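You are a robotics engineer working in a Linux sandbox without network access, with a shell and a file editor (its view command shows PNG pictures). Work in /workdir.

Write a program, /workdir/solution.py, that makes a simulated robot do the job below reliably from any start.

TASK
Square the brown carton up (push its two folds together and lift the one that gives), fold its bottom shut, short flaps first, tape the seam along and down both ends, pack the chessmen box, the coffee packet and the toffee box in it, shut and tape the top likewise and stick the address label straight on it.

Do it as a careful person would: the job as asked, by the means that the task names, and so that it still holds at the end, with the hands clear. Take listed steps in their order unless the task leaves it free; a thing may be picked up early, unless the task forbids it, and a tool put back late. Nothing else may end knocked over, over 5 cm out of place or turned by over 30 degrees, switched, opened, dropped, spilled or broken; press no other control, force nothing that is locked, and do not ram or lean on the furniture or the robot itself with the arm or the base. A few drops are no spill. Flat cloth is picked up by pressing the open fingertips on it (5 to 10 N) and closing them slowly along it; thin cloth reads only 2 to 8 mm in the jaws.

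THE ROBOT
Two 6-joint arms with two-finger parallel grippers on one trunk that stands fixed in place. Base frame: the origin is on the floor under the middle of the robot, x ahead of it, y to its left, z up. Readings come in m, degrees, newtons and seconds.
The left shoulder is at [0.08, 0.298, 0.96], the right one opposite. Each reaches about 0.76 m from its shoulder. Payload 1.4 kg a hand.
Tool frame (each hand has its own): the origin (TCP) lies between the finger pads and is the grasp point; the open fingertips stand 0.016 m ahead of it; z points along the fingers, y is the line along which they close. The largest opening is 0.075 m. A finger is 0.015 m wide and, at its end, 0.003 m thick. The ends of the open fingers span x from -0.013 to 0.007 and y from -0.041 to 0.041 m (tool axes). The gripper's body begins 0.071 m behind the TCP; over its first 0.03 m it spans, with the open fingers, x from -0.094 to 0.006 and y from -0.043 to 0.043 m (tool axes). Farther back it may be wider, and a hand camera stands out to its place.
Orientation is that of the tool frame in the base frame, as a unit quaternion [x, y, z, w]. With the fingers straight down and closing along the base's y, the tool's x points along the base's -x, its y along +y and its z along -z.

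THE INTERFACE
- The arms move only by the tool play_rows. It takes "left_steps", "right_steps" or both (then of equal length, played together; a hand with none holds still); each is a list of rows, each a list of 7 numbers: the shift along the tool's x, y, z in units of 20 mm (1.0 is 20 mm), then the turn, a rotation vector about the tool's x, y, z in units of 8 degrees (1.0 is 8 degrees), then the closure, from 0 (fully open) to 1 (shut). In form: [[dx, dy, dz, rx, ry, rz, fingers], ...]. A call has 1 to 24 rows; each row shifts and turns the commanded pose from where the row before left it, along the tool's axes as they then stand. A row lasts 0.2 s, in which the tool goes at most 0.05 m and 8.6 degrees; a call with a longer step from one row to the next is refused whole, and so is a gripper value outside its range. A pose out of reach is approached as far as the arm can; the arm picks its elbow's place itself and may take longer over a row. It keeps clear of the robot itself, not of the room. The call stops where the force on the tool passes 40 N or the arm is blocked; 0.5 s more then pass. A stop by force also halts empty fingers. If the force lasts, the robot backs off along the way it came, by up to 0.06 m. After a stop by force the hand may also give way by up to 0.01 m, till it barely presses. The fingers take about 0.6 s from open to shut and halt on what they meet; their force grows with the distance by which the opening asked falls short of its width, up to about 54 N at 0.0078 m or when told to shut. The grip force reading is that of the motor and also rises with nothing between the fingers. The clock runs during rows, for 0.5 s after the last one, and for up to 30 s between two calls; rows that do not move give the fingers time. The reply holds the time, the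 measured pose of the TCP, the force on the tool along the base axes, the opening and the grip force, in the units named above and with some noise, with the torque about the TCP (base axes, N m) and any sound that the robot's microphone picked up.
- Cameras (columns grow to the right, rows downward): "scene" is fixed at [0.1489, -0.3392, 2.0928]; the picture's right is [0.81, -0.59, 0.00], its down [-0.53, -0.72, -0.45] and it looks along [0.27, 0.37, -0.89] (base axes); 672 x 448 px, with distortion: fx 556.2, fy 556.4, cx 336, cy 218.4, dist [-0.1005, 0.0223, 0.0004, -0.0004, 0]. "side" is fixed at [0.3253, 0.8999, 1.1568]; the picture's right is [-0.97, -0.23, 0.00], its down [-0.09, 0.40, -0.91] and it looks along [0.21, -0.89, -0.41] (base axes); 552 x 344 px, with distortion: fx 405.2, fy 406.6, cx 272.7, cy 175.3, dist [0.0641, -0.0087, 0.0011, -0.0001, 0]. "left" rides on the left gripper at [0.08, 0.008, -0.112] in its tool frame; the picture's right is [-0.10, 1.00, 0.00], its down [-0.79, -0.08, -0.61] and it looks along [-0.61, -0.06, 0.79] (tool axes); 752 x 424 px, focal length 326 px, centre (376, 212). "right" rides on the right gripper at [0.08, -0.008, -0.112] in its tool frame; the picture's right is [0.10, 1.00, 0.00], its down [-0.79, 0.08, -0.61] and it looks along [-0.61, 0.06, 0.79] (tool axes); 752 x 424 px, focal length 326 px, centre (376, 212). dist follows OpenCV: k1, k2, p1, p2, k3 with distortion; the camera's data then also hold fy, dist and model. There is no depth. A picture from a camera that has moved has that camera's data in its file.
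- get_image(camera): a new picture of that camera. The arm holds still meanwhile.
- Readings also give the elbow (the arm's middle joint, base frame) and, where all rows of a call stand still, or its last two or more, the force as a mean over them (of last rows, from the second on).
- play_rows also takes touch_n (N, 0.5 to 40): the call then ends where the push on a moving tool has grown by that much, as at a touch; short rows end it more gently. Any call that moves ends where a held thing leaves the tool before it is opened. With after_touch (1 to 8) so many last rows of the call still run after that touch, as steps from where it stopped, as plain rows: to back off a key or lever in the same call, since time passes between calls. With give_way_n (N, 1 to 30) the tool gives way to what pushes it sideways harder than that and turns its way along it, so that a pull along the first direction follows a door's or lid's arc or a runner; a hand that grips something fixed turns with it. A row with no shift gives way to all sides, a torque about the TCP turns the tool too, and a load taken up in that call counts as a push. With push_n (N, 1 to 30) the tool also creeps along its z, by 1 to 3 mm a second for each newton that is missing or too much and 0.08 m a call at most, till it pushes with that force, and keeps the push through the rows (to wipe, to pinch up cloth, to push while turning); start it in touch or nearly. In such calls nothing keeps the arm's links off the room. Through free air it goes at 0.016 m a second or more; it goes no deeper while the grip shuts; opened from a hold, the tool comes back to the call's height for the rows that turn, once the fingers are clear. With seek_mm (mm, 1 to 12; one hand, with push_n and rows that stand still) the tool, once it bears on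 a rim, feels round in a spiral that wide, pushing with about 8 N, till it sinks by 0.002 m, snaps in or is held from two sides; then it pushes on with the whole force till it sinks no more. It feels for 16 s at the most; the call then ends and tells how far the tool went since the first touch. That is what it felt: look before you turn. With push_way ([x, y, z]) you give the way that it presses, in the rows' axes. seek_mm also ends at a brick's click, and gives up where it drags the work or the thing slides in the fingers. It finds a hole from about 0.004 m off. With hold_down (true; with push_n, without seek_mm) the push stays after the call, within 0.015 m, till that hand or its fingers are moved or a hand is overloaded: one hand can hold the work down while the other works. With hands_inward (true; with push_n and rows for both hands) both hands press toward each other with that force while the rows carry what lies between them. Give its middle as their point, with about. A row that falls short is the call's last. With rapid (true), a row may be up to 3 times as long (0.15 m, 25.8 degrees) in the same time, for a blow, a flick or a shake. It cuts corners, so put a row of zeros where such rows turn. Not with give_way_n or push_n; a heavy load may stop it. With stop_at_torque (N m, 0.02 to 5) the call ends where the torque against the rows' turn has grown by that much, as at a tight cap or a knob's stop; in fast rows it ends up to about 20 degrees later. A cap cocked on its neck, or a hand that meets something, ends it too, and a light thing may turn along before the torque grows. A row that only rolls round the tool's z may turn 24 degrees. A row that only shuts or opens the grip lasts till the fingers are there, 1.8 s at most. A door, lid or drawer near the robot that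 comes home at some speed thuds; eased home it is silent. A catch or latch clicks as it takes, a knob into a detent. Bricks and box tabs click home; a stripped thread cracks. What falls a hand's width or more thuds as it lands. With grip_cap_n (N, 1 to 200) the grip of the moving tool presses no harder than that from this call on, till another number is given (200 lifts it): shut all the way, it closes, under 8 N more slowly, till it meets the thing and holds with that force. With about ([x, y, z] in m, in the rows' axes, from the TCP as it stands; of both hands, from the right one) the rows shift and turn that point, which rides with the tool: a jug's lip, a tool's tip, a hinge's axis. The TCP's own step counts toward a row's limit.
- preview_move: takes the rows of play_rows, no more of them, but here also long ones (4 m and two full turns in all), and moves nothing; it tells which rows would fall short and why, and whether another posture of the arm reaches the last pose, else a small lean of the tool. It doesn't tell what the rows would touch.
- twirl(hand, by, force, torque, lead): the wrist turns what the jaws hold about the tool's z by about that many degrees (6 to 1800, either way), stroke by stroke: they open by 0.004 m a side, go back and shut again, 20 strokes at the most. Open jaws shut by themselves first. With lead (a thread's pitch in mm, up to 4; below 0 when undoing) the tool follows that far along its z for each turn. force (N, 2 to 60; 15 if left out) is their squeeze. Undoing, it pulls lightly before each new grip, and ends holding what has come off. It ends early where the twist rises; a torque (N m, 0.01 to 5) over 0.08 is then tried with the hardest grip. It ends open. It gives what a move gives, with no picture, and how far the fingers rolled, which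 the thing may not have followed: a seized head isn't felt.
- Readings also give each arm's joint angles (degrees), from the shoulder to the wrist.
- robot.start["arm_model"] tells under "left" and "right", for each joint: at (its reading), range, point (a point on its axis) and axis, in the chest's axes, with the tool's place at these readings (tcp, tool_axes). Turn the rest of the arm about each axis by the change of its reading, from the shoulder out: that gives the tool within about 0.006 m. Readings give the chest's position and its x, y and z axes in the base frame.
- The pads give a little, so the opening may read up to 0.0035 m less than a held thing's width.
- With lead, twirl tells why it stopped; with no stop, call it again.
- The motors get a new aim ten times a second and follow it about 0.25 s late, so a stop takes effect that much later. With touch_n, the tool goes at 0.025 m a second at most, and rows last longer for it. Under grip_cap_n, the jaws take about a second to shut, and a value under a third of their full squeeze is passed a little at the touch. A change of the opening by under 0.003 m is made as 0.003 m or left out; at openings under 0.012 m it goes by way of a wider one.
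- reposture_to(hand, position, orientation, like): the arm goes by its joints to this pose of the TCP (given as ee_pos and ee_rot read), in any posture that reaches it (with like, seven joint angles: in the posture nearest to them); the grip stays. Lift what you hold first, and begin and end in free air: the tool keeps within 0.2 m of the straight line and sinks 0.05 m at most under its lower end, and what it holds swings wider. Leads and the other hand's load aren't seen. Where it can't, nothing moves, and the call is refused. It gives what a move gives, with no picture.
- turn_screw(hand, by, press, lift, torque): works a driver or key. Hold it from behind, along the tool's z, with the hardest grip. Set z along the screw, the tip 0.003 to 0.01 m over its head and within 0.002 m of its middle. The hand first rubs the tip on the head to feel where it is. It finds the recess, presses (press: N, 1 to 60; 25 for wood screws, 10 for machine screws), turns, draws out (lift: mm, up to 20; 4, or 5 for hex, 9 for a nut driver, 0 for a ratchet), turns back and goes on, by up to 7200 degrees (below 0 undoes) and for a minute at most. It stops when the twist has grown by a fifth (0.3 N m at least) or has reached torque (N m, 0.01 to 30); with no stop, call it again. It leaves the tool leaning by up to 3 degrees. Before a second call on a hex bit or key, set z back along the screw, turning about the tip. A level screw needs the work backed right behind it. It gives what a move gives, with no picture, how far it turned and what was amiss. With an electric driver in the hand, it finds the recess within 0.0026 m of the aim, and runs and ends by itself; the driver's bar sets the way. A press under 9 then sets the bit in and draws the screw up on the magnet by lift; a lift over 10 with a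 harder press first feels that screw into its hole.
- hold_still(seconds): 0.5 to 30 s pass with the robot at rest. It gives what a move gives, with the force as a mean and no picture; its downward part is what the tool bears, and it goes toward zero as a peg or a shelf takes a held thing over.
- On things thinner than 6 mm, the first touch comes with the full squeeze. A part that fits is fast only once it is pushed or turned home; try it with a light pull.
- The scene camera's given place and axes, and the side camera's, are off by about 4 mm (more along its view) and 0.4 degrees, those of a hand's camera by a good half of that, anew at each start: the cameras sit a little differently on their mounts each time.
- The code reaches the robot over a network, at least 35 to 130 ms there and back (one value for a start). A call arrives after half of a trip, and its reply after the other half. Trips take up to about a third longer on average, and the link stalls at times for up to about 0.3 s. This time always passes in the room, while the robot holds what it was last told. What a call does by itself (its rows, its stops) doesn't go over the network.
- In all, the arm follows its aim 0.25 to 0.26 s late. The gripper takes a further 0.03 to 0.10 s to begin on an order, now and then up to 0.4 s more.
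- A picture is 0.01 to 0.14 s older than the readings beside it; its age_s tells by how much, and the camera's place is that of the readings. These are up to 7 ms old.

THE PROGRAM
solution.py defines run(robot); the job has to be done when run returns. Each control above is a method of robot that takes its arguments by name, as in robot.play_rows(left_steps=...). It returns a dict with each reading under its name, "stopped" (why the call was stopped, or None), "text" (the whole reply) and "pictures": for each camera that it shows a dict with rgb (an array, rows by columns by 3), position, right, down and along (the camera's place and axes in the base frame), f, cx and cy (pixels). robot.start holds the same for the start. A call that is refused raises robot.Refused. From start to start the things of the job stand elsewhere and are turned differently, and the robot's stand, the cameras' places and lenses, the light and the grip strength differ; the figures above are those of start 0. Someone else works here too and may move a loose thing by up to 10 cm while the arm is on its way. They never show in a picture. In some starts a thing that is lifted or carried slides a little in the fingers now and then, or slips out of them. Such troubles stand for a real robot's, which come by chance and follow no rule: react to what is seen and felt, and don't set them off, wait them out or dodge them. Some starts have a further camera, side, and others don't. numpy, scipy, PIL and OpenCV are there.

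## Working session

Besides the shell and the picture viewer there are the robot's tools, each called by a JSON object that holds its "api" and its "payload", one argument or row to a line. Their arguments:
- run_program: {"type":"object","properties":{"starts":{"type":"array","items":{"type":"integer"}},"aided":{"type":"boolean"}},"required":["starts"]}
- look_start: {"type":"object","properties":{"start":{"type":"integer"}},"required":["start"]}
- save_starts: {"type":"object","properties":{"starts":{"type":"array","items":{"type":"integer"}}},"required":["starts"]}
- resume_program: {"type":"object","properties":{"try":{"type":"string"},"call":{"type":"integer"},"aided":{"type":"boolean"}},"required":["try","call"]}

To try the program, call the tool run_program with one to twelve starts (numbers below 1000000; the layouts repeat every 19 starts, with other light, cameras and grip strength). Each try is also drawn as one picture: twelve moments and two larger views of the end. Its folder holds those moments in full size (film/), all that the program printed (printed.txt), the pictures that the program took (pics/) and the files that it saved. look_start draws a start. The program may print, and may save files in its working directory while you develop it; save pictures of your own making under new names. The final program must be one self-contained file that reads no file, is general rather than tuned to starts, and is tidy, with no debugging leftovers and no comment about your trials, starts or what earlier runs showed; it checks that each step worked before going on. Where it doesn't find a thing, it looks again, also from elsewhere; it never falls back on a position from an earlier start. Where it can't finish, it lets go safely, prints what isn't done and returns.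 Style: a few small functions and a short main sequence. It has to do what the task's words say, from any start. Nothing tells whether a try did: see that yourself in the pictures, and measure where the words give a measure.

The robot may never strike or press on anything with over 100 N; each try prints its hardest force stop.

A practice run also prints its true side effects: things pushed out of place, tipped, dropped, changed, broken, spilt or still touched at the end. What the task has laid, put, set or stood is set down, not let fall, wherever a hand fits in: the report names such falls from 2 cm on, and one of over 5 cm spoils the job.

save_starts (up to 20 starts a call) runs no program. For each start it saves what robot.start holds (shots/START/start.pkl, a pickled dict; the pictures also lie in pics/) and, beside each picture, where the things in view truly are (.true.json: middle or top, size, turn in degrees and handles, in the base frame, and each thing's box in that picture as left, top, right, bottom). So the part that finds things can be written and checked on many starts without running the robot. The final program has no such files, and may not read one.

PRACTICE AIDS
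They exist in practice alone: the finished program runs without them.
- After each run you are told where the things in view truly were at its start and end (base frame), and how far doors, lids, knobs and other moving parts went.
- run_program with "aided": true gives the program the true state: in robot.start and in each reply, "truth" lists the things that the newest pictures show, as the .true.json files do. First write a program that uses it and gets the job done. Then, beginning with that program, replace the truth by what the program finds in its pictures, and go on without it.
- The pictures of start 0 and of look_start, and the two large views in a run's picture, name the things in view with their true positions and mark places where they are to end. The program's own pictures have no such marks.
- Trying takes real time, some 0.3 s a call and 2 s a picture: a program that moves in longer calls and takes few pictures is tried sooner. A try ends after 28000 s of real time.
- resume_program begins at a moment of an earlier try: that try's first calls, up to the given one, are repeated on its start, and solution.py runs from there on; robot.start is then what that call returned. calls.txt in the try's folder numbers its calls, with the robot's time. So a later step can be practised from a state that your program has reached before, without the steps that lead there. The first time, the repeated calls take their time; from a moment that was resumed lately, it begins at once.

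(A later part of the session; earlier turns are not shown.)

```bash
cd /workdir && cat src/27_look.py src/20_vision.py src/22_carton.py
```

```text
def viewpoint(target, azimuth, slant, distance, roll=0):
    """The tool's pose from which its camera sees the target beyond the fingertips."""
    return back(pose(target, leaning(azimuth, slant) @ turn(Z, roll)), distance) @ inv(pose((0.08, 0, -0.112), aim((-0.36, 0, 0.93), X)))


REST = {"left": viewpoint((0.44, 0.15, 0.8), -60, 52, 0.46, 15), "right": viewpoint((0.44, 0.15, 0.8), 72, 58, 0.6, -20)}


def rest(b, room, *hands):
    for hand in hands:
        if not np.allclose(b.goal[hand].T, REST[hand], atol=1e-4):
            room.travel(hand, REST[hand], rest=1)
        if b.closure[hand]:
            b.grip(hand, 0, 2)


def look(b):
    return [View(b, camera) for camera in b.mount]


def look_around(b, room, hand, target, count):
    """Pictures of a place by one hand, from postures that differ as much as they can."""
    arm, clearance, rng = b.arm[hand], room.gauge(hand, gap=0.075), np.random.default_rng(1)
    postures, views = [], []
    for azimuth, slant, roll, distance in rng.uniform((-180, 5, -180, 0.3), (180, 50, 180, 0.45), (1500, 4)):
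        q, margin = arm.solve(viewpoint(target, azimuth, slant, distance, roll))
        if margin > 10 and abs(q[4] - 90) < 60 and clearance(q) > 0.05:
            postures.append(q)
    visited = [np.mean(postures, axis=0)] if postures else []
    for _ in postures[:count]:
        visited.append(max(postures, key=lambda q: np.linalg.norm((q - visited) / np.std(postures, axis=0).clip(1), axis=1).min()))
        room.travel(hand, arm.chain(visited[-1])[0], keep=0.04, rest=1)
        views.append(View(b, hand))
    return views


def calibrate(b, views, *things):
    """Find the joints' offsets and the arms' and cameras' true seats from pictures of flat things, and with them those things."""
    cameras = list(b.mount)
    seats = [[0.002, 0.002, 0.003] + [0.25] * 3 if c in HANDS else [0.004, 0.004, 0.008] + [0.4] * 3 for c in cameras]
    spread = np.ravel([[0.6, 0.5, 0.5, 2.5, 2.5, 2.5], [0.01, 0.004, 0.004, 0.35, 0.35, 0.01]] * 2 + seats + [thing.spread()[:6] for thing in things])

    def placed(x):
        return [thing.moved(thing.pose @ nudge(d)) for thing, d in zip(things, x.reshape(-1, 6)[-len(things):])]

    def model(x):
        x = x.reshape(-1, 6)
        b.arm["left"].adjust(*x[:2])
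        b.arm["right"].adjust(*x[2:4])
        b.mount = dict(zip(cameras, x[4:]))
        return [at(eye, boxes) for boxes, eye in product([thing.boxes() for thing in placed(x)], [inv(view.eye()) for view in views])]

    x, met = fit(views * len(things), [v.score(thing.colour) for thing in things for v in views], model, spread, (0.05, 0.04, 0.025, 0.015, 0.008, 0.005, 0.003, 0.003))
    for view in views:
        view.place()
    b.goal = {h: Step(b.tool(h)) for h in HANDS}
    print("calibrated", round(met, 2), *np.round(x.reshape(-1, 6)[:4] * ([[1] * 6, [1e3] * 3 + [1] * 3] * 2), 1))  # dbg
    require(met > 0.6, "the pictures don't agree")
    return placed(x)


def find_table(views):
    places = cells((0, 0.7), (-0.8, 1), TABLE)
    grey = np.ma.masked_invalid(fuse(views, [v.score("grey") for v in views], places))
    near = (grey[4:] - grey[:-4])[:90, 80:290].mean(1).argmax() + 2
    rise = (grey[:, 4:] - grey[:, :-4])[near + 5:].mean(0)
    right, left = places[0, [rise[:95].argmax() + 2, rise[280:].argmin() + 282], 1]
    return Thing(np.eye(4), block((places[near, 0, 0], 1), (right, left), (0.5, TABLE)))


def cloud(views):
    """Points of printed detail that two hand cameras' pictures agree on."""
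    marks, points = [], []
    for view in views:
        mask = view.cover([block((0.5, 1), (-0.2, 0.55), (TABLE, 1.02))]) & ~view.hidden
        keys, looks = cv2.SIFT_create(700, contrastThreshold=0.02).detectAndCompute(np.uint8(np.clip(170 * view.rgb.mean(2), 0, 255)), np.uint8(mask))
        if view.camera in HANDS and len(keys) > 1:
            marks.append((view.pose[:3, 3], np.c_[(cv2.KeyPoint_convert(keys) - view.centre) / view.focal, np.ones(len(keys))] @ view.pose[:3, :3].T, looks))
    for (p, rays_p, looks_p), (q, rays_q, looks_q) in combinations(marks, 2):
        for first, second in cv2.BFMatcher().knnMatch(looks_p, looks_q, 2):
            if first.distance < 0.8 * second.distance:
                u, v = unit(rays_p[first.queryIdx]), unit(rays_q[first.trainIdx])
                s, t = np.linalg.lstsq(np.c_[u, -v], q - p, rcond=None)[0]
                if u @ v < 0.98 and np.linalg.norm(p + s * u - q - t * v) < 0.003:
                    points.append(p + s * u)
    return np.reshape(points, (-1, 3))


def find_leaflet(views):
    points = cloud(views)
    points = points[distances(points, np.array([block((0.5, 1.1), (-0.25, 0.6), (TABLE + 0.05, 1.02))]))[:, 0] < 0]
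    require(len(points) > 10, "the leaflet isn't found")
    planes = [(np.abs((points - p) @ turn(Z, yaw) @ turn(Y, 28) @ X) < 0.005, yaw) for p in points[::1 + len(points) // 100] for yaw in range(-25, 26)]
    on, yaw = max(planes, key=lambda plane: plane[0].sum())
    x, y, z = (points[on] @ turn(Z, yaw)).T
    right, left = np.sort(y)[[1, -2]]
    foot = turn(Z, yaw) @ (np.median(x - (z - TABLE) * np.tan(np.radians(28))), (right + left) / 2, TABLE)
    half = max(0.215, 0.39 - (left - right) / 2)
    return Thing(pose(foot, turn(Z, yaw)), block((0, 0.03), (-half, half), (0, 0.3)) @ turn(Y, -28))


def refine(views, scores, thing, spread):
    """The share of a thing's outline that is met once it is fitted to the pictures, and the fitted thing."""
    def model(x):
        boxes = thing.varied(x).boxes()[:thing.coloured]
        return [view.local(boxes) for view in views]

    x, met = fit(views, scores, model, spread, (0.02, 0.012, 0.006, 0.004))
    return met, thing.varied(x)


def locate(room, name, views, guesses, roam=0.14):
    """Bring a thing's pose up to date if these pictures show it within so far of one of the guesses, the likeliest first.

    Where its last place is hidden, only a very good match counts as a move."""
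    def rated(guess, rank):
        met, thing = refine(views, scores, guess, guess.spread())
        free = distances(np.array([[*thing.pose[:2, 3], TABLE + 0.004]]), solids).min() > 0
        return free * met - 0.03 * min(rank, 2) - doubt * (min(effort(thing.pose, g.pose) for g in guesses) > 0.1), thing

    others = [thing for other, thing in room.things.items() if other not in (name, "table", "leaflet", *room.lost) and (name, other) != ("label", "feeder")]
    middle, colour = guesses[0].pose[:3, 3], guesses[0].colour
    scores = [v.score(colour, [box for t in others if v.local(t.pose[:3, 3])[2] < v.local(middle)[2] or {t.colour, colour} == {"brown", "wood"} for box in t.boxes()]) for v in views]
    doubt = 0.1 if name in room.lost or name not in room.things or np.isfinite(fuse(views, scores, guesses[0].boxes().mean(1))).any() else 0.35
    low, high = room.things["table"].parts[0, [0, 7], :2] + np.c_[[1, -1]] * (-0.03 if name == "gun" else 0.04)
    area = np.c_[np.maximum(middle[:2] - roam, low), np.minimum(middle[:2] + roam, high)]
    taken = solids = np.concatenate([thing.solid() for thing in (*others, room.things["leaflet"])])
    yaws = range(-90, 90, 9) if name in GOODS else range(-180, 180, 8) if name in room.lost - {"label"} else range(-54, 55, 6)
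    found = [rated(guess, rank) for rank, guess in enumerate(guesses)]
    for rank, guess in [*enumerate(guesses)] * 2:
        if max(met for met, _ in found) < 0.7:
            guess = search(views, scores, guess, area, yaws, taken)
            found.append(rated(guess, rank))
            taken = np.r_[taken, [guess.pose[:3, 3] + (CUBE - 0.5) * (0.03, 0.03, 0.3)]] if rank == len(guesses) - 1 else taken
    met, thing = max(found, key=lambda f: f[0])
    report(room, name, thing, met, len(found))  # dbg
    if met > 0.48:
        room.things[name] = room.seen[name] = thing
        room.lost.discard(name)
        if name == "label":
            room.things["feeder"] = Thing(thing.pose, FEEDER)
    return met > 0.48


def find(b, room, name, *guesses):
    """Look for a thing where it was or may be now; failing that, look for it everywhere, also from elsewhere with the free hands."""
    guesses, views = list(guesses) or [room.things[name]], look(b)
    if not locate(room, name, views, guesses):
        room.lost.add(name)
        if not locate(room, name, views, guesses, roam=1):
            for hand in HANDS:
                if b.closure[hand] < 1 and not b.goal[hand].wrench.any():
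                    views += look_around(b, room, hand, guesses[0].pose[:3, 3], 2)
                    rest(b, room, hand)
            require(locate(room, name, views + look(b), guesses, roam=1), f"the {name} isn't found")
    return room.things[name]


def postures(room):
    """How the carton may be by now: as intended, as last seen, or with its walls or long flaps sprung back."""
    c, seen = room.things["carton"], room.seen["carton"]
    sprung = [Carton(c.pose, c.angle, c.under, c.over * (0.55, 1, 0.55, 1))] * bool(c.over[2] > 70 and not room.sealed)
    return [c] + [seen] * (seen is not c) + sprung + [c.varied(change * np.eye(11)[6]) for change in (-25, -50, -70) if seen.angle < 78 and c.angle + change > 0]


def survey(b, room):
    """Calibrate the arms and find everything on the table."""
    room.things = {"unseen": Thing(np.eye(4), [block((0.1, 1), (-0.7, 0.9), (0.5, 0.82)), block((0.57, 1), (-0.2, 0.55), (0.5, 1.02))])}
    rest(b, room, *sorted(HANDS, key=lambda h: -b.tool(h)[2, 3]))
    views = look(b)
    carton = search(views, [v.score("brown") for v in views], MODELS["carton"], ((0.15, 0.75), (-0.4, 0.6)), range(-60, 61, 6))
    for hand, side in zip(HANDS, (0.5, -0.22)):
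        for target, count in ((carton.pose[:3, 3], 7), ((0.38, side, TABLE), 2)):
            views += look_around(b, room, hand, target, count) + [View(b, "scene")]
        rest(b, room, hand)
    room.seen["carton"], = calibrate(b, views, carton)
    room.things = dict(room.seen, table=find_table(views), leaflet=find_leaflet(views))
    for name in ("gun", "label", *GOODS):
        guess = MODELS[name].moved(pose(carton.pose[:3, 3] * (1, 1, 0)) @ MODELS[name].pose)
        if not locate(room, name, views, [guess], roam=1):
            find(b, room, name, guess)
    for hand in HANDS:
        views += look_around(b, room, hand, room.things["label"].pose[:3, 3], 3)
        rest(b, room, hand)
    room.things["carton"], room.things["label"] = calibrate(b, views, room.things["carton"], room.things["label"])


def ramp(value, low, high):
    return np.clip((value - low) / (high - low), 0, 1)


def sample(image, uv):
    flat = np.asarray(uv, np.float32).reshape(len(uv), -1, 2)
    return cv2.remap(image, flat[..., 0], flat[..., 1], cv2.INTER_LINEAR, borderValue=np.nan).reshape(np.shape(uv)[:-1])


class View:
    """A picture, its camera and the part of it that the robot hides."""

    def __init__(self, body, camera):
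        picture = body.picture(camera)
        self.body, self.camera, self.given = body, camera, camera_pose(picture)
        self.focal = np.array([picture["f"], picture.get("fy", picture["f"])])
        self.centre = np.array([picture["cx"], picture["cy"]]) - 0.5
        self.dist = picture.get("dist", np.zeros(5))
        self.read = {h: self.given @ inv(body.lens[h]) if h == camera else body.read(h) for h in HANDS}
        self.gaps = {h: body.opening(h) for h in HANDS}
        rgb = cv2.GaussianBlur(picture["rgb"].astype(np.float32), (0, 0), 0.7)
        self.size = rgb.shape[:2]
        self.place()
        table = self.cover([block((0.2, 0.8), (-0.5, 0.7), (TABLE, TABLE))]) & ~self.hidden
        grey = (np.ptp(rgb, axis=2) < 0.2 * rgb.max(2)) & (rgb.max(2) > 60)
        grey = rgb[grey & table if (grey & table).sum() > 2000 else grey]
        self.rgb = rgb / (np.median(grey / grey.mean(1, keepdims=True), axis=0) * np.median(grey) if len(grey) else np.float32(150))

    def eye(self):
        T = self.given
        if self.camera in HANDS:
            arm = self.body.arm[self.camera]
            T = arm.chain(arm.sense(self.read[self.camera]))[0] @ self.body.lens[self.camera]
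        return T @ nudge(self.body.mount[self.camera])

    def place(self):
        self.pose = self.eye()
        self.hidden = self.cover([*TRUNK] + [s for h, arm in self.body.arm.items() for s in hulls(arm, arm.sense(self.read[h]), self.gaps[h])])

    def pixels(self, p):
        """Where points in the camera's own frame show."""
        k1, k2, p1, p2, k3 = self.dist
        x, y = np.moveaxis(p[..., :2] / np.maximum(p[..., 2:], 0.004), -1, 0)
        r = np.minimum(x * x + y * y, 1.5)
        g = 1 + r * (k1 + r * (k2 + r * k3))
        return np.stack([x * g + 2 * p1 * x * y + p2 * (r + 2 * x * x), y * g + p1 * (r + 2 * y * y) + 2 * p2 * x * y], -1) * self.focal + self.centre

    def local(self, p):
        return at(inv(self.pose), p)

    def project(self, p):
        return self.pixels(self.local(p))

    def cover(self, shapes):
        """The mask of convex shapes, given by their corners."""
        mask = np.zeros(self.size, np.uint8)
        for p in map(self.local, shapes):
            front, behind = p[p[:, 2] > 0.03], p[p[:, 2] <= 0.03, None]
            if len(front):
                cuts = front + (behind - front) * (front[:, 2:] - 0.03) / (front - behind)[..., 2:]
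                cv2.fillConvexPoly(mask, cv2.convexHull(self.pixels(np.vstack([front, *cuts])).round().astype(np.int32)), 1)
        return mask > 0

    def score(self, colour, cover=()):
        """How much each pixel has of a colour; NaN where it is hidden."""
        r, g, b = np.moveaxis(self.rgb, -1, 0)
        warmth, hue = (r - b) / (np.maximum(r, b) + 0.08), (g - b) / np.maximum(r - b, 0.01)
        ramps = {"brown": [(warmth, 0.1, 0.45), (hue, 0.36, 0.5)], "wood": [(warmth, 0.08, 0.32), (hue, 0.15, 0.3)],
                 "red": [(warmth, 0.08, 0.35), (hue, 0.35, 0.2)], "warm": [(warmth, 0.1, 0.5)], "blue": [(warmth, -0.04, -0.22)],
                 "tape": [(warmth, 0, 1)], "grey": [(abs(warmth), 0.35, 0.1), (g, 0.35, 0.55)], "white": [(b, 0.45, 1.1)], "bright": [(b, 0.45, 1.5)]}[colour]
        return np.where(self.hidden | self.cover(cover), np.nan, np.prod([ramp(*args) for args in ramps], axis=0)).astype(np.float32)


def outline(view, boxes, spacing=4):
    """Points on the silhouette of boxes, as weights on their corners, with their outward normals."""
    corners = boxes.reshape(-1, 3)
    pairs = (EDGES + 8 * np.arange(len(boxes))[:, None, None]).reshape(-1, 2)
    along = np.diff(view.pixels(corners)[pairs], axis=1)[:, 0]
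    length = np.linalg.norm(along, axis=1)
    counts = np.minimum(length / spacing, 24).astype(int) * (length > 2 * spacing) * (corners[pairs, 2] > 0.02).all(1)
    edge = np.repeat(np.arange(len(pairs)), counts)
    s = np.concatenate([(np.arange(n) + 0.5) / max(n, 1) for n in counts])
    weights = np.zeros((len(edge), len(corners)))
    weights[np.arange(len(edge))[:, None], pairs[edge]] = np.column_stack([1 - s, s])
    uv = view.pixels(weights @ corners)
    normal = along[edge][:, ::-1] * [1, -1] / length[edge, None]
    covered = np.zeros((2, len(uv)), bool)
    for box in boxes:
        hull = cv2.convexHull(view.pixels(box).astype(np.float32))[:, 0]
        side = np.roll(hull, -1, 0) - hull
        for gap in (0.05, 3, -0.05, -3):
            d = (uv + gap * normal)[:, None] - hull
            covered[int(gap < 0)] |= (side[:, 0] * d[..., 1] - side[:, 1] * d[..., 0] >= 0).all(1)
    normal[covered[0]] *= -1
    keep = covered[0] != covered[1]
    return weights[keep], normal[keep]


def match(view, score, boxes, reach):
    """Pairs outline points with the nearest clear fall of the score; also tells how many of them are in view."""
    weights, normal = outline(view, boxes)
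    p = weights @ boxes.reshape(-1, 3)
    scale = view.focal[0] / p[:, 2]
    reach = np.clip(reach * scale, 2.5, 60)
    steps = np.arange(-4.5 - int(reach.max(initial=3)), 5 + int(reach.max(initial=3)), 0.5)
    line = view.pixels(p)[:, None] + steps[:, None] * normal[:, None]
    values = sample(score, line) if len(p) else line[..., 0]
    near = values[:, 5:-11] + values[:, 7:-9] - values[:, 9:-7] - values[:, 11:-5]
    wide = values[:, 2:-14] - values[:, 14:-2]
    merit = np.nan_to_num((near + wide) * (wide > 0.25))
    far = np.abs(steps[8:-8]) / reach[:, None]
    merit *= (merit >= maximum_filter1d(merit, 7)) * (far < 1) * (1 - 0.6 * far)
    found = merit.max(1) > 0
    target = line[np.arange(len(p)), merit.argmax(1) + 8]
    return [a[found] for a in (weights, normal, target, reach)], np.isfinite(wide[:, wide.shape[1] // 2]).sum()


def fit(views, scores, model, spread, reaches):
    """Adjust x from zero until model(x), boxes in each camera's frame, lies on the pictured outlines.

    Returns x and the share of the outline that is met."""
    x = np.zeros(len(spread))
    for reach in reaches:
        seen, shown = zip(*(match(view, score, boxes, reach) for view, score, boxes in zip(views, scores, model(x))))

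        def misses(x):
            return np.concatenate([((v.pixels(w @ b.reshape(-1, 3)) - t) * n).sum(1) / r for v, b, (w, n, t, r) in zip(views, model(x), seen)])

        r, step = misses(x), 0 * x
        J = np.column_stack([(misses(x + 0.01 * d) - r) / 0.01 for d in np.diag(spread)])
        for scale in (1, 0.5, 0.3, 0.2, 0.2, 0.2):
            w = 3 / (1 + ((r + J @ step) / scale) ** 2) ** 1.5
            H = J.T * w @ J + np.eye(len(x))
            step = -np.linalg.solve(H, J.T @ (w * r) + x / spread)
        x += step * spread
    return x, len(r) / max(sum(shown), 20)


CELL = 0.005


def cells(x, y, z):
    return np.stack(np.broadcast_arrays(*np.mgrid[x[0]:x[1] + CELL / 2:CELL, y[0]:y[1] + CELL / 2:CELL], z), -1)


def fuse(views, scores, points):
    """The mean score of points over the views that show them, the steeper the weightier; NaN where none does."""
    layers = np.array([sample(score, view.project(points)) for view, score in zip(views, scores)])
    rays = np.array([view.pose[:3, 3] - points for view in views]) ** 2
    weights = np.isfinite(layers) * (rays[..., 2] / rays.sum(-1)) ** 2
    return np.nansum(layers * weights, 0) / np.where(weights.any(0), weights.sum(0), np.nan)


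def search(views, scores, thing, area, yaws, taken=TRUNK):
    """The thing, shifted within an area and turned so that its colour fills it and doesn't surround it."""
    solid, middle = thing.solid(), thing.pose[:3, 3] * (1, 1, 0)
    low, high = solid[..., 2].min(), solid[..., 2].max()
    n = 5 + int(np.linalg.norm((solid - middle)[..., :2], axis=-1).max() / CELL)
    rim, places = np.array([-n, n]) * CELL, cells(*area, low + 0.004)
    merit = np.tile(-1.0 * (distances(places.reshape(-1, 3), taken).min(1) < 0.012).reshape(places.shape[:2]), (len(yaws), 1, 1))
    for z in low + (high - low) * np.linspace(0.72, 0.1, 1 + int((high - low) / 0.07)):
        layer, local = np.nan_to_num(fuse(views, scores, cells(*(area + rim), z)), nan=0.4), cells(rim, rim, z)
        for sums, yaw in zip(merit, yaws):
            d = distances(middle + local.reshape(-1, 3) @ turn(Z, yaw), solid).min(1).reshape(local.shape[:2])
            inside, ring = d < 0.001, (d > 0.004) & (d < 0.018)
            sums += cv2.filter2D(layer, -1, inside / inside.sum() - ring / ring.sum())[n:, n:][:len(sums), :sums.shape[1]]
    k, i, j = np.unravel_index(merit.argmax(), merit.shape)
    return thing.moved(pose(places[i, j] * (1, 1, 0), turn(Z, yaws[k])) @ pose(-middle) @ thing.pose)


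TABLE = 0.74
LONG, WIDE, CARD, FLAP = 0.22, 0.15, 0.0035, 0.075
RIM = (0.0507, 0.047)
TOP, SHUT = RIM[0] + CARD, (90, 90, 90, 90)


class Carton:
    """x runs along the seam and z along the tube. Sides 0 to 3 face -y, +x, +y and -x; folds are in degrees, inward."""

    colour, coloured = "brown", None

    def __init__(self, T, angle=90, under=(0, 0, 0, 0), over=(0, 0, 0, 0)):
        self.pose, self.angle, self.under, self.over = T, angle, np.array(under, float), np.array(over, float)

    def wall(self, side):
        """The frame at the middle of a wall's inner face, with y inward."""
        middle = (-WIDE / 2 * turn(Z, self.angle) @ X, LONG / 2 * X)[side % 2]
        return self.pose @ spun(Z, side // 2 * 180) @ pose(middle, turn(Z, side % 2 * self.angle))

    def flap(self, side, fold=None, under=False):
        """The frame at the middle of a flap's crease, with y inward and z along the flap."""
        fold = (self.under if under else self.over)[side] if fold is None else fold
        return self.wall(side) @ spun(Y, 180 * under) @ pose(RIM[side % 2] * Z, turn(X, -fold))

    def boxes(self):
        return at(self.pose, panels(self.angle, tuple(self.under), tuple(self.over)))

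    def moved(self, T):
        return Carton(T, self.angle, self.under, self.over)

    def stands(self):
        return abs(self.pose[2, 2]) > 0.7

    def solid(self):
        corners = at(inv(self.pose), self.boxes().reshape(-1, 3))
        return at(self.pose, [block(*zip(corners.min(0), corners.max(0)))])

    def varied(self, x):
        rise = abs(self.pose[2, 1]) * WIDE / 2 * np.diff(np.sin(np.radians([self.angle, self.angle + x[6]])))
        return Carton(up(self.pose @ nudge(x), rise), self.angle + x[6], self.under, self.over + x[7:])

    def spread(self):
        shut = self.over.min() > 80
        return np.r_[Thing.spread(self), 8 if self.under.min() < 80 and not shut else 2, 0.001 + (1 + 8 * (self.over > 15)) * (not shut)]

    def __repr__(self):  # dbg
        return f"{self.pose[:3, 3].round(3)} yaw={heading(self.pose):.1f} z={self.pose[2, 2]:.2f} a={self.angle:.0f} un={self.under.round().astype(int)} ov={self.over.round().astype(int)}"  # dbg

    def renamed(self, R):
        """The same carton, described in that one of its frames which is nearest to these axes."""
        order = [2, 1, 0, 3]
        flipped = Carton(self.pose @ spun(X, 180), 180 - self.angle, self.over[order], self.under[order])
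        turned = [Carton(c.pose @ spun(Z, 180), c.angle, np.roll(c.under, 2), np.roll(c.over, 2)) for c in (self, flipped)]
        return max([self, flipped] + turned, key=lambda c: np.sum(c.pose[:3, :3] * R))


@lru_cache
def panels(angle, under, over):
    """The walls and flaps as boxes in the carton's frame."""
    carton, boxes = Carton(np.eye(4), angle, under, over), []
    for side in range(4):
        half, rim = (LONG, WIDE)[side % 2] / 2, RIM[side % 2]
        boxes.append(at(carton.wall(side), block((-half, half), (-CARD, 0), (-rim, rim))))
        boxes += [at(carton.flap(side, under=end), block((0.003 - half, half - 0.003), (-CARD, 0), (0, FLAP))) for end in (True, False)]
    return np.array(boxes)


def on_flap(along, out, skew, facing):
    """The tool's pose in a flap's frame, with the jaws on its two faces."""
    return tip((along, -CARD / 2, out), turn(Y, skew) @ aim(-Z, facing * X))
```

```bash
cd /workdir && cat src/10_motion.py src/15_room.py
```

```text
import re
from contextlib import suppress
from functools import lru_cache, partial
from itertools import combinations, islice, product
from types import SimpleNamespace

import cv2
import numpy as np
from scipy.ndimage import maximum_filter1d
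from scipy.spatial.distance import cdist
from scipy.spatial.transform import Rotation as Rot

HANDS = ("left", "right")
X, Y, Z = np.eye(3)


class Trouble(Exception):
    """A step didn't work."""


def require(condition, otherwise):
    if not condition:
        raise Trouble(otherwise)
    return condition


def unit(v):
    v = np.asarray(v, float)
    return v / np.linalg.norm(v)


def pose(p=(0, 0, 0), R=np.eye(3)):
    T = np.eye(4)
    T[:3, :3], T[:3, 3] = R, p
    return T


def turn(axis, degrees):
    return Rot.from_rotvec(unit(axis) * np.radians(degrees)).as_matrix()


def nudge(x):
    """A pose from a shift and a rotation vector in degrees."""
    return pose(x[:3], Rot.from_rotvec(np.radians(x[3:6])).as_matrix())


def aim(z, x):
    """The tool's axes with the fingers along z and the camera's side toward x."""
    z = unit(z)
    y = unit(np.cross(z, x))
    return np.column_stack([np.cross(y, z), y, z])


def at(T, p):
    return np.asarray(p, float) @ T[:3, :3].T + T[:3, 3]


inv = np.linalg.inv
DOWN = aim(-Z, -X)


def apart(A, B):
    """The distance and the angle (degrees) between two poses."""
    return np.linalg.norm(A[:3, 3] - B[:3, 3]), np.degrees(Rot.from_matrix(A[:3, :3].T @ B[:3, :3]).magnitude())


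def blend(A, B, s):
    w = Rot.from_matrix(A[:3, :3].T @ B[:3, :3]).as_rotvec()
    return pose(A[:3, 3] + s * (B[:3, 3] - A[:3, 3]), A[:3, :3] @ Rot.from_rotvec(s * w).as_matrix())


class Arm:
    """Closed-form kinematics of one arm. Joint angles are in degrees; the true ones differ from the readings, and the arm sits a little off its place."""

    STIFFNESS = np.radians([230, 230, 230, 12, 12, 12])
    WEIGHTS, SAG = np.array([0, 12.8, 8.8, 4.4, 0, 8.8]), np.array([0, 0.047, 0.055, 0.25, 0.25, 0])
    slack = 4

    def __init__(self, model, chest):
        base, shoulder, _, elbow, wrist, bend, _ = np.array(model["point"]) + chest
        q, tool = np.radians(model["at"]), pose(model["tcp"] + np.array(chest), np.array(model["tool_axes"]).T)
        self.range = np.delete(model["range"], 2, axis=0)
        self.base, self.side = np.r_[base[:2], shoulder[2]], np.sign(model["axis"][0][2])
        self.inset, self.upper, self.fore = (np.linalg.norm(d) for d in (shoulder - self.base, elbow - shoulder, wrist - elbow))
        self.crook = q[1] + q[3] - np.arccos((wrist - elbow)[2] / self.fore)
        link = unit(np.cross(model["axis"][4], model["axis"][5]))
        link *= (bend - wrist) @ link
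        self.link, self.centre = np.linalg.norm(link), at(inv(tool), wrist + link)
        self.adjust(np.zeros(6), np.zeros(6))

    def adjust(self, offset, seat):
        self.offset, self.seat = offset, pose(self.base) @ nudge(seat) @ spun(Y, -0.7) @ pose(-self.base)
        self.unseat = inv(self.seat)

    def chain(self, q):
        """The tool's pose, and a point on each joint's axis with that axis."""
        a = np.radians(q)
        out = np.array([np.cos(a[0]), self.side * np.sin(a[0]), 0])
        across = np.array([-out[1], out[0], 0])
        upper, fore, link, bend = (np.sin(t) * out + np.cos(t) * Z for t in (a[1], a[1] + a[2] - self.crook, a[1:4].sum(), a[1:4].sum() + np.pi / 2))
        base, shoulder, elbow, wrist, centre = self.base + np.cumsum([0 * Z, self.inset * out, self.upper * upper, self.fore * fore, self.link * link], axis=0)
        z = np.sin(a[4]) * link + self.side * np.cos(a[4]) * across
        y = np.sin(a[4]) * across - self.side * np.cos(a[4]) * link
        c, s = np.cos(a[5]), self.side * np.sin(a[5])
        R = np.column_stack([c * bend + s * y, c * y - s * bend, z])
        axes = np.array([self.side * Z, across, across, across, self.side * bend, self.side * z])
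        return self.seat @ pose(centre - R @ self.centre, R), at(self.seat, [base, shoulder, elbow, wrist, centre, centre]), axes @ self.seat[:3, :3].T

    def solve(self, T):
        """Joint angles for a tool pose, and how many degrees they keep from their limits (below 0: out of reach)."""
        T = self.unseat @ T
        reach = at(T, self.centre) - self.base
        yaw = np.arctan2(reach[1], reach[0])
        out, across = np.array([[np.cos(yaw), np.sin(yaw), 0], [-np.sin(yaw), np.cos(yaw), 0]])
        z = T[:3, 2]
        pitch = np.pi - np.arctan2(z @ out, -z[2])
        bend = np.cos(pitch) * out - np.sin(pitch) * Z
        r, h = reach @ out - self.inset - self.link * np.sin(pitch), reach[2] - self.link * np.cos(pitch)
        cosine = (r * r + h * h - self.upper ** 2 - self.fore ** 2) / (2 * self.upper * self.fore)
        elbow = np.arccos(np.clip(cosine, -1, 0.995))
        shoulder = np.arctan2(r, h) - np.arctan2(self.fore * np.sin(elbow), self.upper + self.fore * np.cos(elbow))
        roll = self.side * np.arctan2(-T[:3, 1] @ bend, T[:3, 0] @ bend)
        q = np.degrees([self.side * yaw, shoulder, elbow + self.crook, pitch - shoulder - elbow - self.crook, np.arccos(np.clip(self.side * z @ across, -1, 1)), roll])
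        read = q - self.offset
        return q, min((read - self.range[:, 0]).min(), (self.range[:, 1] - read).min(), (0.985 - cosine) * 150)

    def droop(self, q):
        """How far each joint gives, unread, under the weight of the links beyond it."""
        T, points, axes = self.chain(q)
        levers = np.vstack([(points[:-1] + points[1:]) / 2, at(T, (-0.035, 0, -0.11))]) - points[:, None]
        torque = np.triu(levers[..., 0] * axes[:, 1:2] - levers[..., 1] * axes[:, :1]) @ self.WEIGHTS
        return self.SAG * torque + 0.1 * np.tanh(torque / 0.15)

    def sense(self, T):
        """The true joint angles at which the robot reads this pose."""
        q = self.solve(self.seat @ T)[0] + self.offset
        return q + self.droop(q)

    def jacobian(self, q):
        T, points, axes = self.chain(q)
        return np.vstack([np.cross(axes, T[:3, 3] - points).T, axes.T])

    def order(self, T, wrench):
        """The pose to command so that the soft arm is truly at T while it exerts this force and torque."""
        q, margin = self.solve(T)
        limits = self.range.T + [[1, 1, 18, 1, 1, 1], [-1] * 6]
        require(margin > 0 or np.less(apart(self.chain(np.clip(q, *limits + self.offset))[0], T), (0.016, 6)).all(), "a pose is out of reach")
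        q = q - self.offset - self.droop(q) + wrench @ self.jacobian(q) / self.STIFFNESS
        return self.unseat @ self.chain(np.clip(q, *limits))[0]


class Step:
    """A pose of the tool with the force that a point of the tool exerts there."""

    def __init__(self, T, force=(0, 0, 0), point=(0, 0, 0.016)):
        self.T, self.wrench = T, np.r_[force, np.cross(T[:3, :3] @ point, force)]

    def toward(self, other, s):
        step = Step(blend(self.T, other.T, s))
        step.wrench = self.wrench + s * (other.wrench - self.wrench)
        return step


def camera_pose(picture):
    return pose(picture["position"], Rot.from_matrix(np.column_stack([picture[k] for k in ("right", "down", "along")])).as_matrix())


def short_steps(lines):
    """The hands' poses after the first ones, with others between them where a step is too long for a row."""
    for last, line in zip(lines, lines[1:]):
        n = 1 + int(max(max(np.array(apart(last[h], line[h])) / (0.048, 8.4)) for h in line))
        yield from ({h: blend(last[h], line[h], (k + 1) / n) for h in line} for k in range(n))


def row(A, B, closure):
    D = inv(A) @ B
    return np.r_[D[:3, 3] / 0.02, Rot.from_matrix(D[:3, :3]).as_rotvec(degrees=True) / 8, closure].tolist()


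class Body:
    """Moves both hands through true poses and keeps the latest readings."""

    def __init__(self, robot):
        self.robot, self.now, self.heard, self.clamped, self.astray = robot, robot.start, "", {}, set()
        self.arm = {h: Arm(self.now["arm_model"][h], self.now["chest position"]) for h in HANDS}
        self.told = {h: self.read(h) for h in HANDS}
        self.goal = {h: Step(self.tool(h)) for h in HANDS}
        self.closure = {h: 0.0 for h in HANDS}
        self.load = {h: (0, np.zeros(3)) for h in HANDS}
        self.lens = {h: inv(self.told[h]) @ camera_pose(self.now["pictures"][h]) for h in HANDS}
        self.mount = {camera: np.zeros(6) for camera in self.now["pictures"]}

    def read(self, hand):
        return pose(self.now[hand + "_ee_pos"], Rot.from_quat(self.now[hand + "_ee_rot"]).as_matrix())

    def joints(self, hand):
        return self.arm[hand].sense(self.read(hand))

    def tool(self, hand):
        return self.arm[hand].chain(self.joints(hand))[0]

    def lag(self, hand):
        return (self.tool(hand) - self.goal[hand].T)[:3, 3]

    def opening(self, hand):
        return self.now[hand + "_opening"]

    def holds(self, hand):
        return self.opening(hand) > 0.8 * self.clamped[hand] - 0.001

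    def picture(self, camera):
        return self.robot.get_image(camera=camera)["pictures"][camera]

    def order(self, hand, step):
        weight, centre = self.load[hand]
        return self.arm[hand].order(step.T, step.wrench + Step(step.T, weight * Z, centre).wrench)

    def play(self, tracks, **options):
        """Play the steps, one a row where they are short enough. Losing touch with what isn't clamped doesn't end them."""
        lines = [{h: self.order(h, step) for h, step in zip(tracks, steps)} for steps in zip(*tracks.values())]
        while lines:
            lines = list(short_steps([self.told, *lines]))
            rows = {h + "_steps": [row(a[h], b[h], self.closure[h]) for a, b in zip([self.told, *lines], lines[:24])] for h in tracks}
            self.now = self.robot.play_rows(**rows, **options)
            self.heard += str(self.now.get("heard", ""))
            why = self.now["stopped"] or next((f"{k}: {v}" for k, v in self.now.items() if "out of reach" in k), None)
            self.told.update(lines[:24][-1])
            if why:
                self.told, self.astray = {h: self.read(h) for h in HANDS}, set(HANDS)
                print("   stop:", why[:70])  # dbg
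            if why and "left the tool" not in why or not all(map(self.holds, self.clamped)):
                self.goal = {h: Step(self.tool(h)) for h in HANDS}
                self.clamped = {h: width * self.holds(h) for h, width in self.clamped.items()}
                raise Trouble(why or "a thing has slipped from the fingers")
            lines = lines[int(re.search(r"row (\d+)|$", why)[1] or 1) if why else 24:]
        self.goal.update({h: track[-1] for h, track in tracks.items()})

    def move(self, speed=0.15, spin=35, rest=0, **ways):
        """Each named hand goes straight through its poses or steps; the hands keep time with each other."""
        ways = {h: [self.goal[h]] + [s if isinstance(s, Step) else Step(s) for s in (w if isinstance(w, list) else [w])] for h, w in ways.items()}
        tracks = {h: [] for h in ways}
        for i in range(1, max(map(len, ways.values()))):
            legs = {h: (w[min(i - 1, len(w) - 1)], w[min(i, len(w) - 1)]) for h, w in ways.items()}
            seconds = max(max(np.array(apart(a.T, b.T)) / (speed, spin)) + np.linalg.norm(a.wrench[:3] - b.wrench[:3]) / 20 for a, b in legs.values())
            n = max(1, int(np.ceil(seconds / 0.2 - 1e-6)))
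            for h, (a, b) in legs.items():
                tracks[h] += [a.toward(b, (k + 1) / n) for k in range(n)]
        self.play({h: t + t[-1:] * rest for h, t in tracks.items()})

    def pair(self, steps, **pace):
        """Both hands go through steps that are given side by side."""
        self.move(**dict(zip(HANDS, map(list, zip(*steps)))), **pace)

    def swing(self, hand, way, speed=0.2, spin=38, rest=0):
        """Go through these joint angles on straight lines of the joints."""
        arm, track = self.arm[hand], []
        for q0, q1 in zip(way, way[1:]):
            poses = [arm.chain(q)[0] for q in np.linspace(q0, q1, 11)]
            n = int(np.ceil(50 * max(max(d / speed, a / spin) for d, a in map(apart, poses, poses[1:])))) or 1
            track += [Step(arm.chain(q)[0]) for q in np.linspace(q0, q1, n + 1)[1:]]
        if hand in self.astray:
            self.play({hand: track[:2]})
            self.realign(hand)
            track = track[2:] or track[-1:]
        self.play({hand: track + track[-1:] * rest})

    def realign(self, hand):
        """A stop leaves the commanded pose uncertain; in free air it can be set anew."""
        T = self.told[hand]
        self.astray.discard(hand)
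        self.now = self.robot.reposture_to(hand=hand, position=T[:3, 3].tolist(), orientation=Rot.from_matrix(T[:3, :3]).as_quat().tolist(), like=list(self.now[hand + "_joint angles"]))

    def wait(self, seconds):
        self.now = self.robot.hold_still(seconds=seconds)

    def grip(self, hand, closure, rows=1, **options):
        self.closure[hand] = closure
        self.clamped.pop(hand, None)
        self.play({hand: [self.goal[hand]] * rows}, **options)


TIP = 0.016


def tip(p, R, point=(0, 0, TIP)):
    """The tool pose that puts this point of the tool at p."""
    return pose(np.asarray(p) - R @ point, R)


def up(T, height):
    return pose(height * Z) @ T


def back(T, distance):
    return T @ pose(-distance * Z)


def spun(axis, degrees):
    return pose(R=turn(axis, degrees))


def leaning(azimuth, lean, tilt=0):
    """Tool axes with the fingers pointing down and toward an azimuth, the camera behind and below them."""
    return turn(Z, azimuth) @ turn(Y, -lean) @ turn(X, tilt) @ DOWN


def hand_balls():
    """Balls (x, y, z, radius, finger's side) that fill the gripper, in its tool frame."""
    balls = [(x, y, -0.084, 0.015, 0) for x in np.linspace(-0.082, -0.006, 5) for y in np.linspace(-0.031, 0.031, 4)]
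    balls += [(-0.044, 0, z, 0.03, 0) for z in (-0.115, -0.14, -0.166)]
    balls += [(x, 0, -0.126, 0.007, 0) for x in (0, 0.02, 0.04, 0.06)] + [(0.09, 0, -0.126, 0.021, 0)]
    for depth in (0.002, 0.012, 0.024, 0.036, 0.048, 0.06, 0.074):
        r, back = 0.0015 + 0.12 * depth, -0.001 - 0.7 * depth - 5.5 * depth ** 2
        balls += [(x, side * r, TIP - depth, r, side) for side in (-1, 1) for x in np.linspace(0.007 - r, back, 2 + int(depth / 0.015))]
    return np.array(balls)


HAND = hand_balls()


CUBE = np.array([[i, j, k] for i in (0, 1) for j in (0, 1) for k in (0, 1)])
EDGES = np.array([(a, a | bit) for a in range(8) for bit in (1, 2, 4) if not a & bit])


def block(x, y, z):
    """The corners of a box with these spans."""
    return np.where(CUBE, [x[1], y[1], z[1]], [x[0], y[0], z[0]]).astype(float)


TRUNK = np.array([block((-0.12, 0.16), (-0.47, 0.47), (0.79, 0.877)), block((-0.08, 0), (-0.04, 0.04), (0.87, 2))]
                 + [block((0.02, 0.12), (y - 0.045, y + 0.045), (0.87, 1)) for y in (-0.3, 0.3)])


def balls(arm, q, gap):
    """Centres and radii of balls that fill the hand, wrist and forearm."""
    T, points, axes = arm.chain(q)
    elbow, wrist, centre = points[2:5]
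    behind, beam = -arm.side * axes[4], 0.88 * (elbow - wrist) + 0.22 * np.cross(axes[1], elbow - wrist)
    links = [centre + 0.07 * behind, (centre + wrist) / 2 + 0.055 * behind, *np.linspace(wrist, wrist + beam, 7), elbow]
    return np.vstack([at(T, HAND[:, :3] + np.outer(HAND[:, 4], gap / 2 * Y)), links]), np.r_[HAND[:, 3], [0.037] * len(links)]


def upper_arm(arm, q):
    return np.linspace(*arm.chain(q)[1][1:3], 7)


def hulls(arm, q, gap):
    """Convex shapes that hold the fingers, the hand and the links."""
    centres, radii = balls(arm, q, gap)
    T, points, _ = arm.chain(q)
    cubes = np.r_[centres, points[1:2]][:, None] + np.r_[radii + 0.005, 0.045][:, None, None] * (2 * CUBE - 1) @ T[:3, :3].T
    hand, links = cubes[:len(HAND)], cubes[len(HAND):]
    return [part.reshape(-1, 3) for part in (hand[HAND[:, 4] < 0], hand[HAND[:, 4] > 0], hand[:23], hand[23:28], np.r_[hand[22:23], links[:3]], links[2:-1], links[-2:])]


def distances(points, boxes):
    """How far each point lies outside each box."""
    sides = boxes[:, [4, 2, 1]] - boxes[:, :1]
    size = np.linalg.norm(sides, axis=2)
    axes = sides / size[..., None]
    d = np.abs((points @ axes.reshape(-1, 3).T).reshape(len(points), -1, 3) - np.einsum("bij,bj->bi", axes, boxes.mean(1))) - size / 2
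    return np.linalg.norm(np.maximum(d, 0), axis=2) + np.minimum(d.max(2), 0)


LATTICE = np.prod(1 - np.abs(np.array(list(product(np.linspace(0, 1, 5), repeat=3)))[:, None] - CUBE), axis=2)


def between(thing, boxes):
    """The distance between a thing and some boxes."""
    return min(distances((LATTICE @ a).reshape(-1, 3), b).min() for a, b in ((thing.solid(), boxes), (boxes, thing.solid())))


class Thing:
    """Boxes in a frame of their own; the first so many of them show in its colour."""

    def __init__(self, T, parts, colour=None, coloured=None):
        self.pose, self.parts, self.colour, self.coloured = T, np.reshape(parts, (-1, 8, 3)), colour, coloured
        self.size = np.ptp(self.parts[0], axis=0)

    def boxes(self):
        return at(self.pose, self.parts)

    solid = boxes

    def moved(self, T):
        return Thing(T, self.parts, self.colour, self.coloured)

    def varied(self, x):
        return self.moved(self.pose @ nudge(x))

    def spread(self):
        """How far the thing may be from its known pose when it slides and turns on the table."""
        across = np.abs(self.pose[2, :3]).round()
        return np.r_[0.00001 + 0.015 * (1 - across), 0.001 + 8 * across]


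class Room:
    """What stands around the robot, the places planned for the work, and ways that keep clear."""

    def __init__(self, body):
        self.body, self.packed, self.lost, self.sealed, self.fold_height = body, [], set(), False, 0.0013
        self.things, self.places, self.held, self.homes, self.seen = {}, {}, {}, {}, {}

    def besides(self, **things):
        """This room with some things added or replaced, for planning."""
        room = Room(self.body)
        room.things = {**self.things, **things}
        return room

    def spare(self, thing, skip=(), overhang=0.0):
        """The room that a thing would have on the table."""
        points = thing.solid().reshape(-1, 3)
        low, high = self.things["table"].parts[0, [0, 7], :2]
        others = np.concatenate([t.solid() for name, t in self.things.items() if name not in (*skip, "table")])
        return min(between(thing, others), np.minimum(points[:, :2] - low, high - points[:, :2]).min() + overhang)

    def shape(self, hand, q, gap=None):
        arm = self.body.arm[hand]
        centres, radii = balls(arm, q, self.body.opening(hand) if gap is None else gap)
        if hand in self.held:
            name, grip = self.held[hand]
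            centres = np.vstack([centres, *at(arm.chain(q)[0] @ inv(grip), LATTICE[::4] @ self.things[name].parts)])
        return centres, np.pad(radii, (0, len(centres) - len(radii)))

    def gauge(self, hand, skip=(), gap=None):
        """A function that tells the room left around this arm at given joint angles."""
        skip = (*skip, *(name for name, _ in self.held.values()))
        boxes = np.concatenate([thing.boxes() for name, thing in self.things.items() if name not in skip])
        other = HANDS[hand == "left"]
        posture = self.body.arm[other].solve(REST[other])[0] if "resting" in skip else self.body.joints(other)
        theirs, sizes = map(np.concatenate, zip(self.shape(other, posture), (upper_arm(self.body.arm[other], posture), [0.07] * 7)))

        def clearance(q):
            centres, radii = self.shape(hand, q, gap)
            if "fingers" in skip:
                radii[:len(HAND)][HAND[:, 2] > -0.04] = -1
            upper = upper_arm(self.body.arm[hand], q)
            own = min((distances(centres, TRUNK).min(1) - radii).min(), (cdist(centres[:28], upper).min(1) - radii[:28]).min() - 0.042)
            if own < 0.04:
                read, fat = balls(self.body.arm[hand], q - self.body.arm[hand].offset, gap or 0)
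                own = min(own, (distances(at(self.body.arm[hand].unseat, read), TRUNK).min(1) - fat).min() - 0.009)
            near = min((distances(centres, boxes).min(1) - radii).min(), 4 * own)
            return near if other in skip else min(near, (cdist(centres, theirs) - radii[:, None] - sizes).min() - 0.025 * ("resting" in skip))
        return clearance

    def choose(self, options, skip, gap, fits=None, least=0.15):
        """Of options (poses by hand, handicap, result), the result of the one that the arms take most easily, or None.

        An option's ease runs from 0 to 1; fits(result) may lower it."""
        gauge = lru_cache(partial(self.gauge, skip=skip if "resting" in skip else (*skip, *HANDS), gap=gap))
        best, chosen = -np.inf, None
        for ways, handicap, result in sorted(options, key=lambda option: option[1]):
            ease, needed, postures = 1, max(least, best + handicap), []
            for hand, T in ((h, T) for h, poses in ways.items() for T in poses if ease > needed):
                q, margin = self.body.arm[hand].solve(T)
                ease = min(ease, margin / 15, (80 - abs(q[4] - 90)) / 15)
                postures.append((hand, q))
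            for hand, q in postures:
                ease = min(ease, gauge(hand)(q) / 0.015) if ease > needed else ease
            ease = min(ease, fits(result)) if fits and ease > needed else ease
            if ease > needed:
                best, chosen = ease - handicap, result
                self.ease = (round(float(ease), 2), round(float(handicap), 2))  # dbg
        return chosen

    def travel(self, hand, T, keep=0.025, skip=(), **pace):
        """Take the hand to a pose through free air."""
        arm = self.body.arm[hand]
        clearance = self.gauge(hand, skip, max(self.body.opening(hand), 0.075 * (1 - self.body.closure[hand])))
        for margin in (keep, keep / 2, keep / 5):
            way = find_way(arm, clearance, self.body.goal[hand].T, T, margin)
            if way:
                return self.body.swing(hand, way, **pace)
            print("   travel", hand, "lacks", margin)  # dbg
        raise Trouble(f"there is no free way for the {hand} hand")


LEVERS = np.radians([0.4, 0.4, 0.35, 0.25, 0.2, 0.12])


def find_way(arm, clearance, start, goal, keep):
    """Joint angles between which straight moves keep clear, found by growing a tree from either end."""
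    rng = np.random.default_rng(0)
    ends = np.array([arm.solve(start)[0], arm.solve(goal)[0]])
    tight = np.array([clearance(q) for q in ends]) - 0.003

    def free(a, b):
        qs = rng.permutation(np.linspace(a, b, 2 + int(np.abs(a - b) @ LEVERS / 0.015)))
        return all(clearance(q) >= min(keep, *(tight + 0.12 * np.abs(ends - q) @ LEVERS)) for q in qs)

    if free(*ends):
        return list(ends)
    trees = [[[q]] for q in ends]
    for n in range(600):
        tree, other = trees[n % 2], trees[1 - n % 2]
        branch = tree[-1] if n < 8 else tree[rng.integers(len(tree))]
        spread = rng.normal(0, rng.uniform(0.2, 1), 6) * (n >= 8)
        q, margin = arm.solve(pose(0.04 * Z + 0.08 * spread[:3]) @ arm.chain(branch[-1])[0] @ nudge(spread * [0, 0, 0, 20, 20, 20]))
        if margin > 3 and free(branch[-1], q):
            tree.append(branch + [q])
            nearest = min(other, key=lambda b: np.abs(b[-1] - q) @ LEVERS)
            for mate in (nearest, other[-1]):
                if free(q, mate[-1]):
                    way = (tree[-1] + mate[::-1])[::1 - n % 2 * 2]
                    for k in range(len(way) - 2, 0, -1):
                        if free(way[k - 1], way[k + 1]):
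                            del way[k]
                    return way
    return None
```

```bash
cd /workdir && ls runs | wc -l && ls runs | tail -30 && ls runs/115_start175 && cat runs/115_start175/printed.txt | tail -20; grep -l "slipped" runs/*/printed.txt | wc -l; for f in $(grep -l "slipped" runs/*/printed.txt); do echo "$f: $(grep -c slipped $f)"; done | tail -50
```

```text
257
110_start168
110_start169
110_start170
110_start183
110_start184
110_start185
110_start188
110_start189
111_start170
111_start185
111_start189
112_start170
113_start170
114_start170
115_start171
115_start175
115_start176
115_start179
115_start180
115_start181
115_start182
115_start202
115_start203
115_start204
115_start207
115_start208
116_start175
117_start175
118_start175
119_start175
calls.txt
film
film.png
pics
printed.txt
solution.py
Trouble: the chessmen box has moved
Trouble: stopped in row 16 (left hand): the held thing left the tool; the commanded pose is now the measured one
Trouble: a pose is out of reach
Trouble: the coffee packet isn't found
Trouble: the coffee packet isn't found
Trouble: the coffee packet isn't found
Trouble: the coffee packet isn't found
Trouble: the coffee packet isn't found
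Not done: pack the coffee packet; pack the toffee box; shut and tape the top; stick the label on; put the tape gun back
Trouble: the coffee packet isn't found
Trouble: the coffee packet isn't found
Trouble: the coffee packet isn't found
Trouble: the coffee packet isn't found
Trouble: the coffee packet isn't found
Trouble: the coffee packet isn't found
1
runs/092_start144/printed.txt: 1
```

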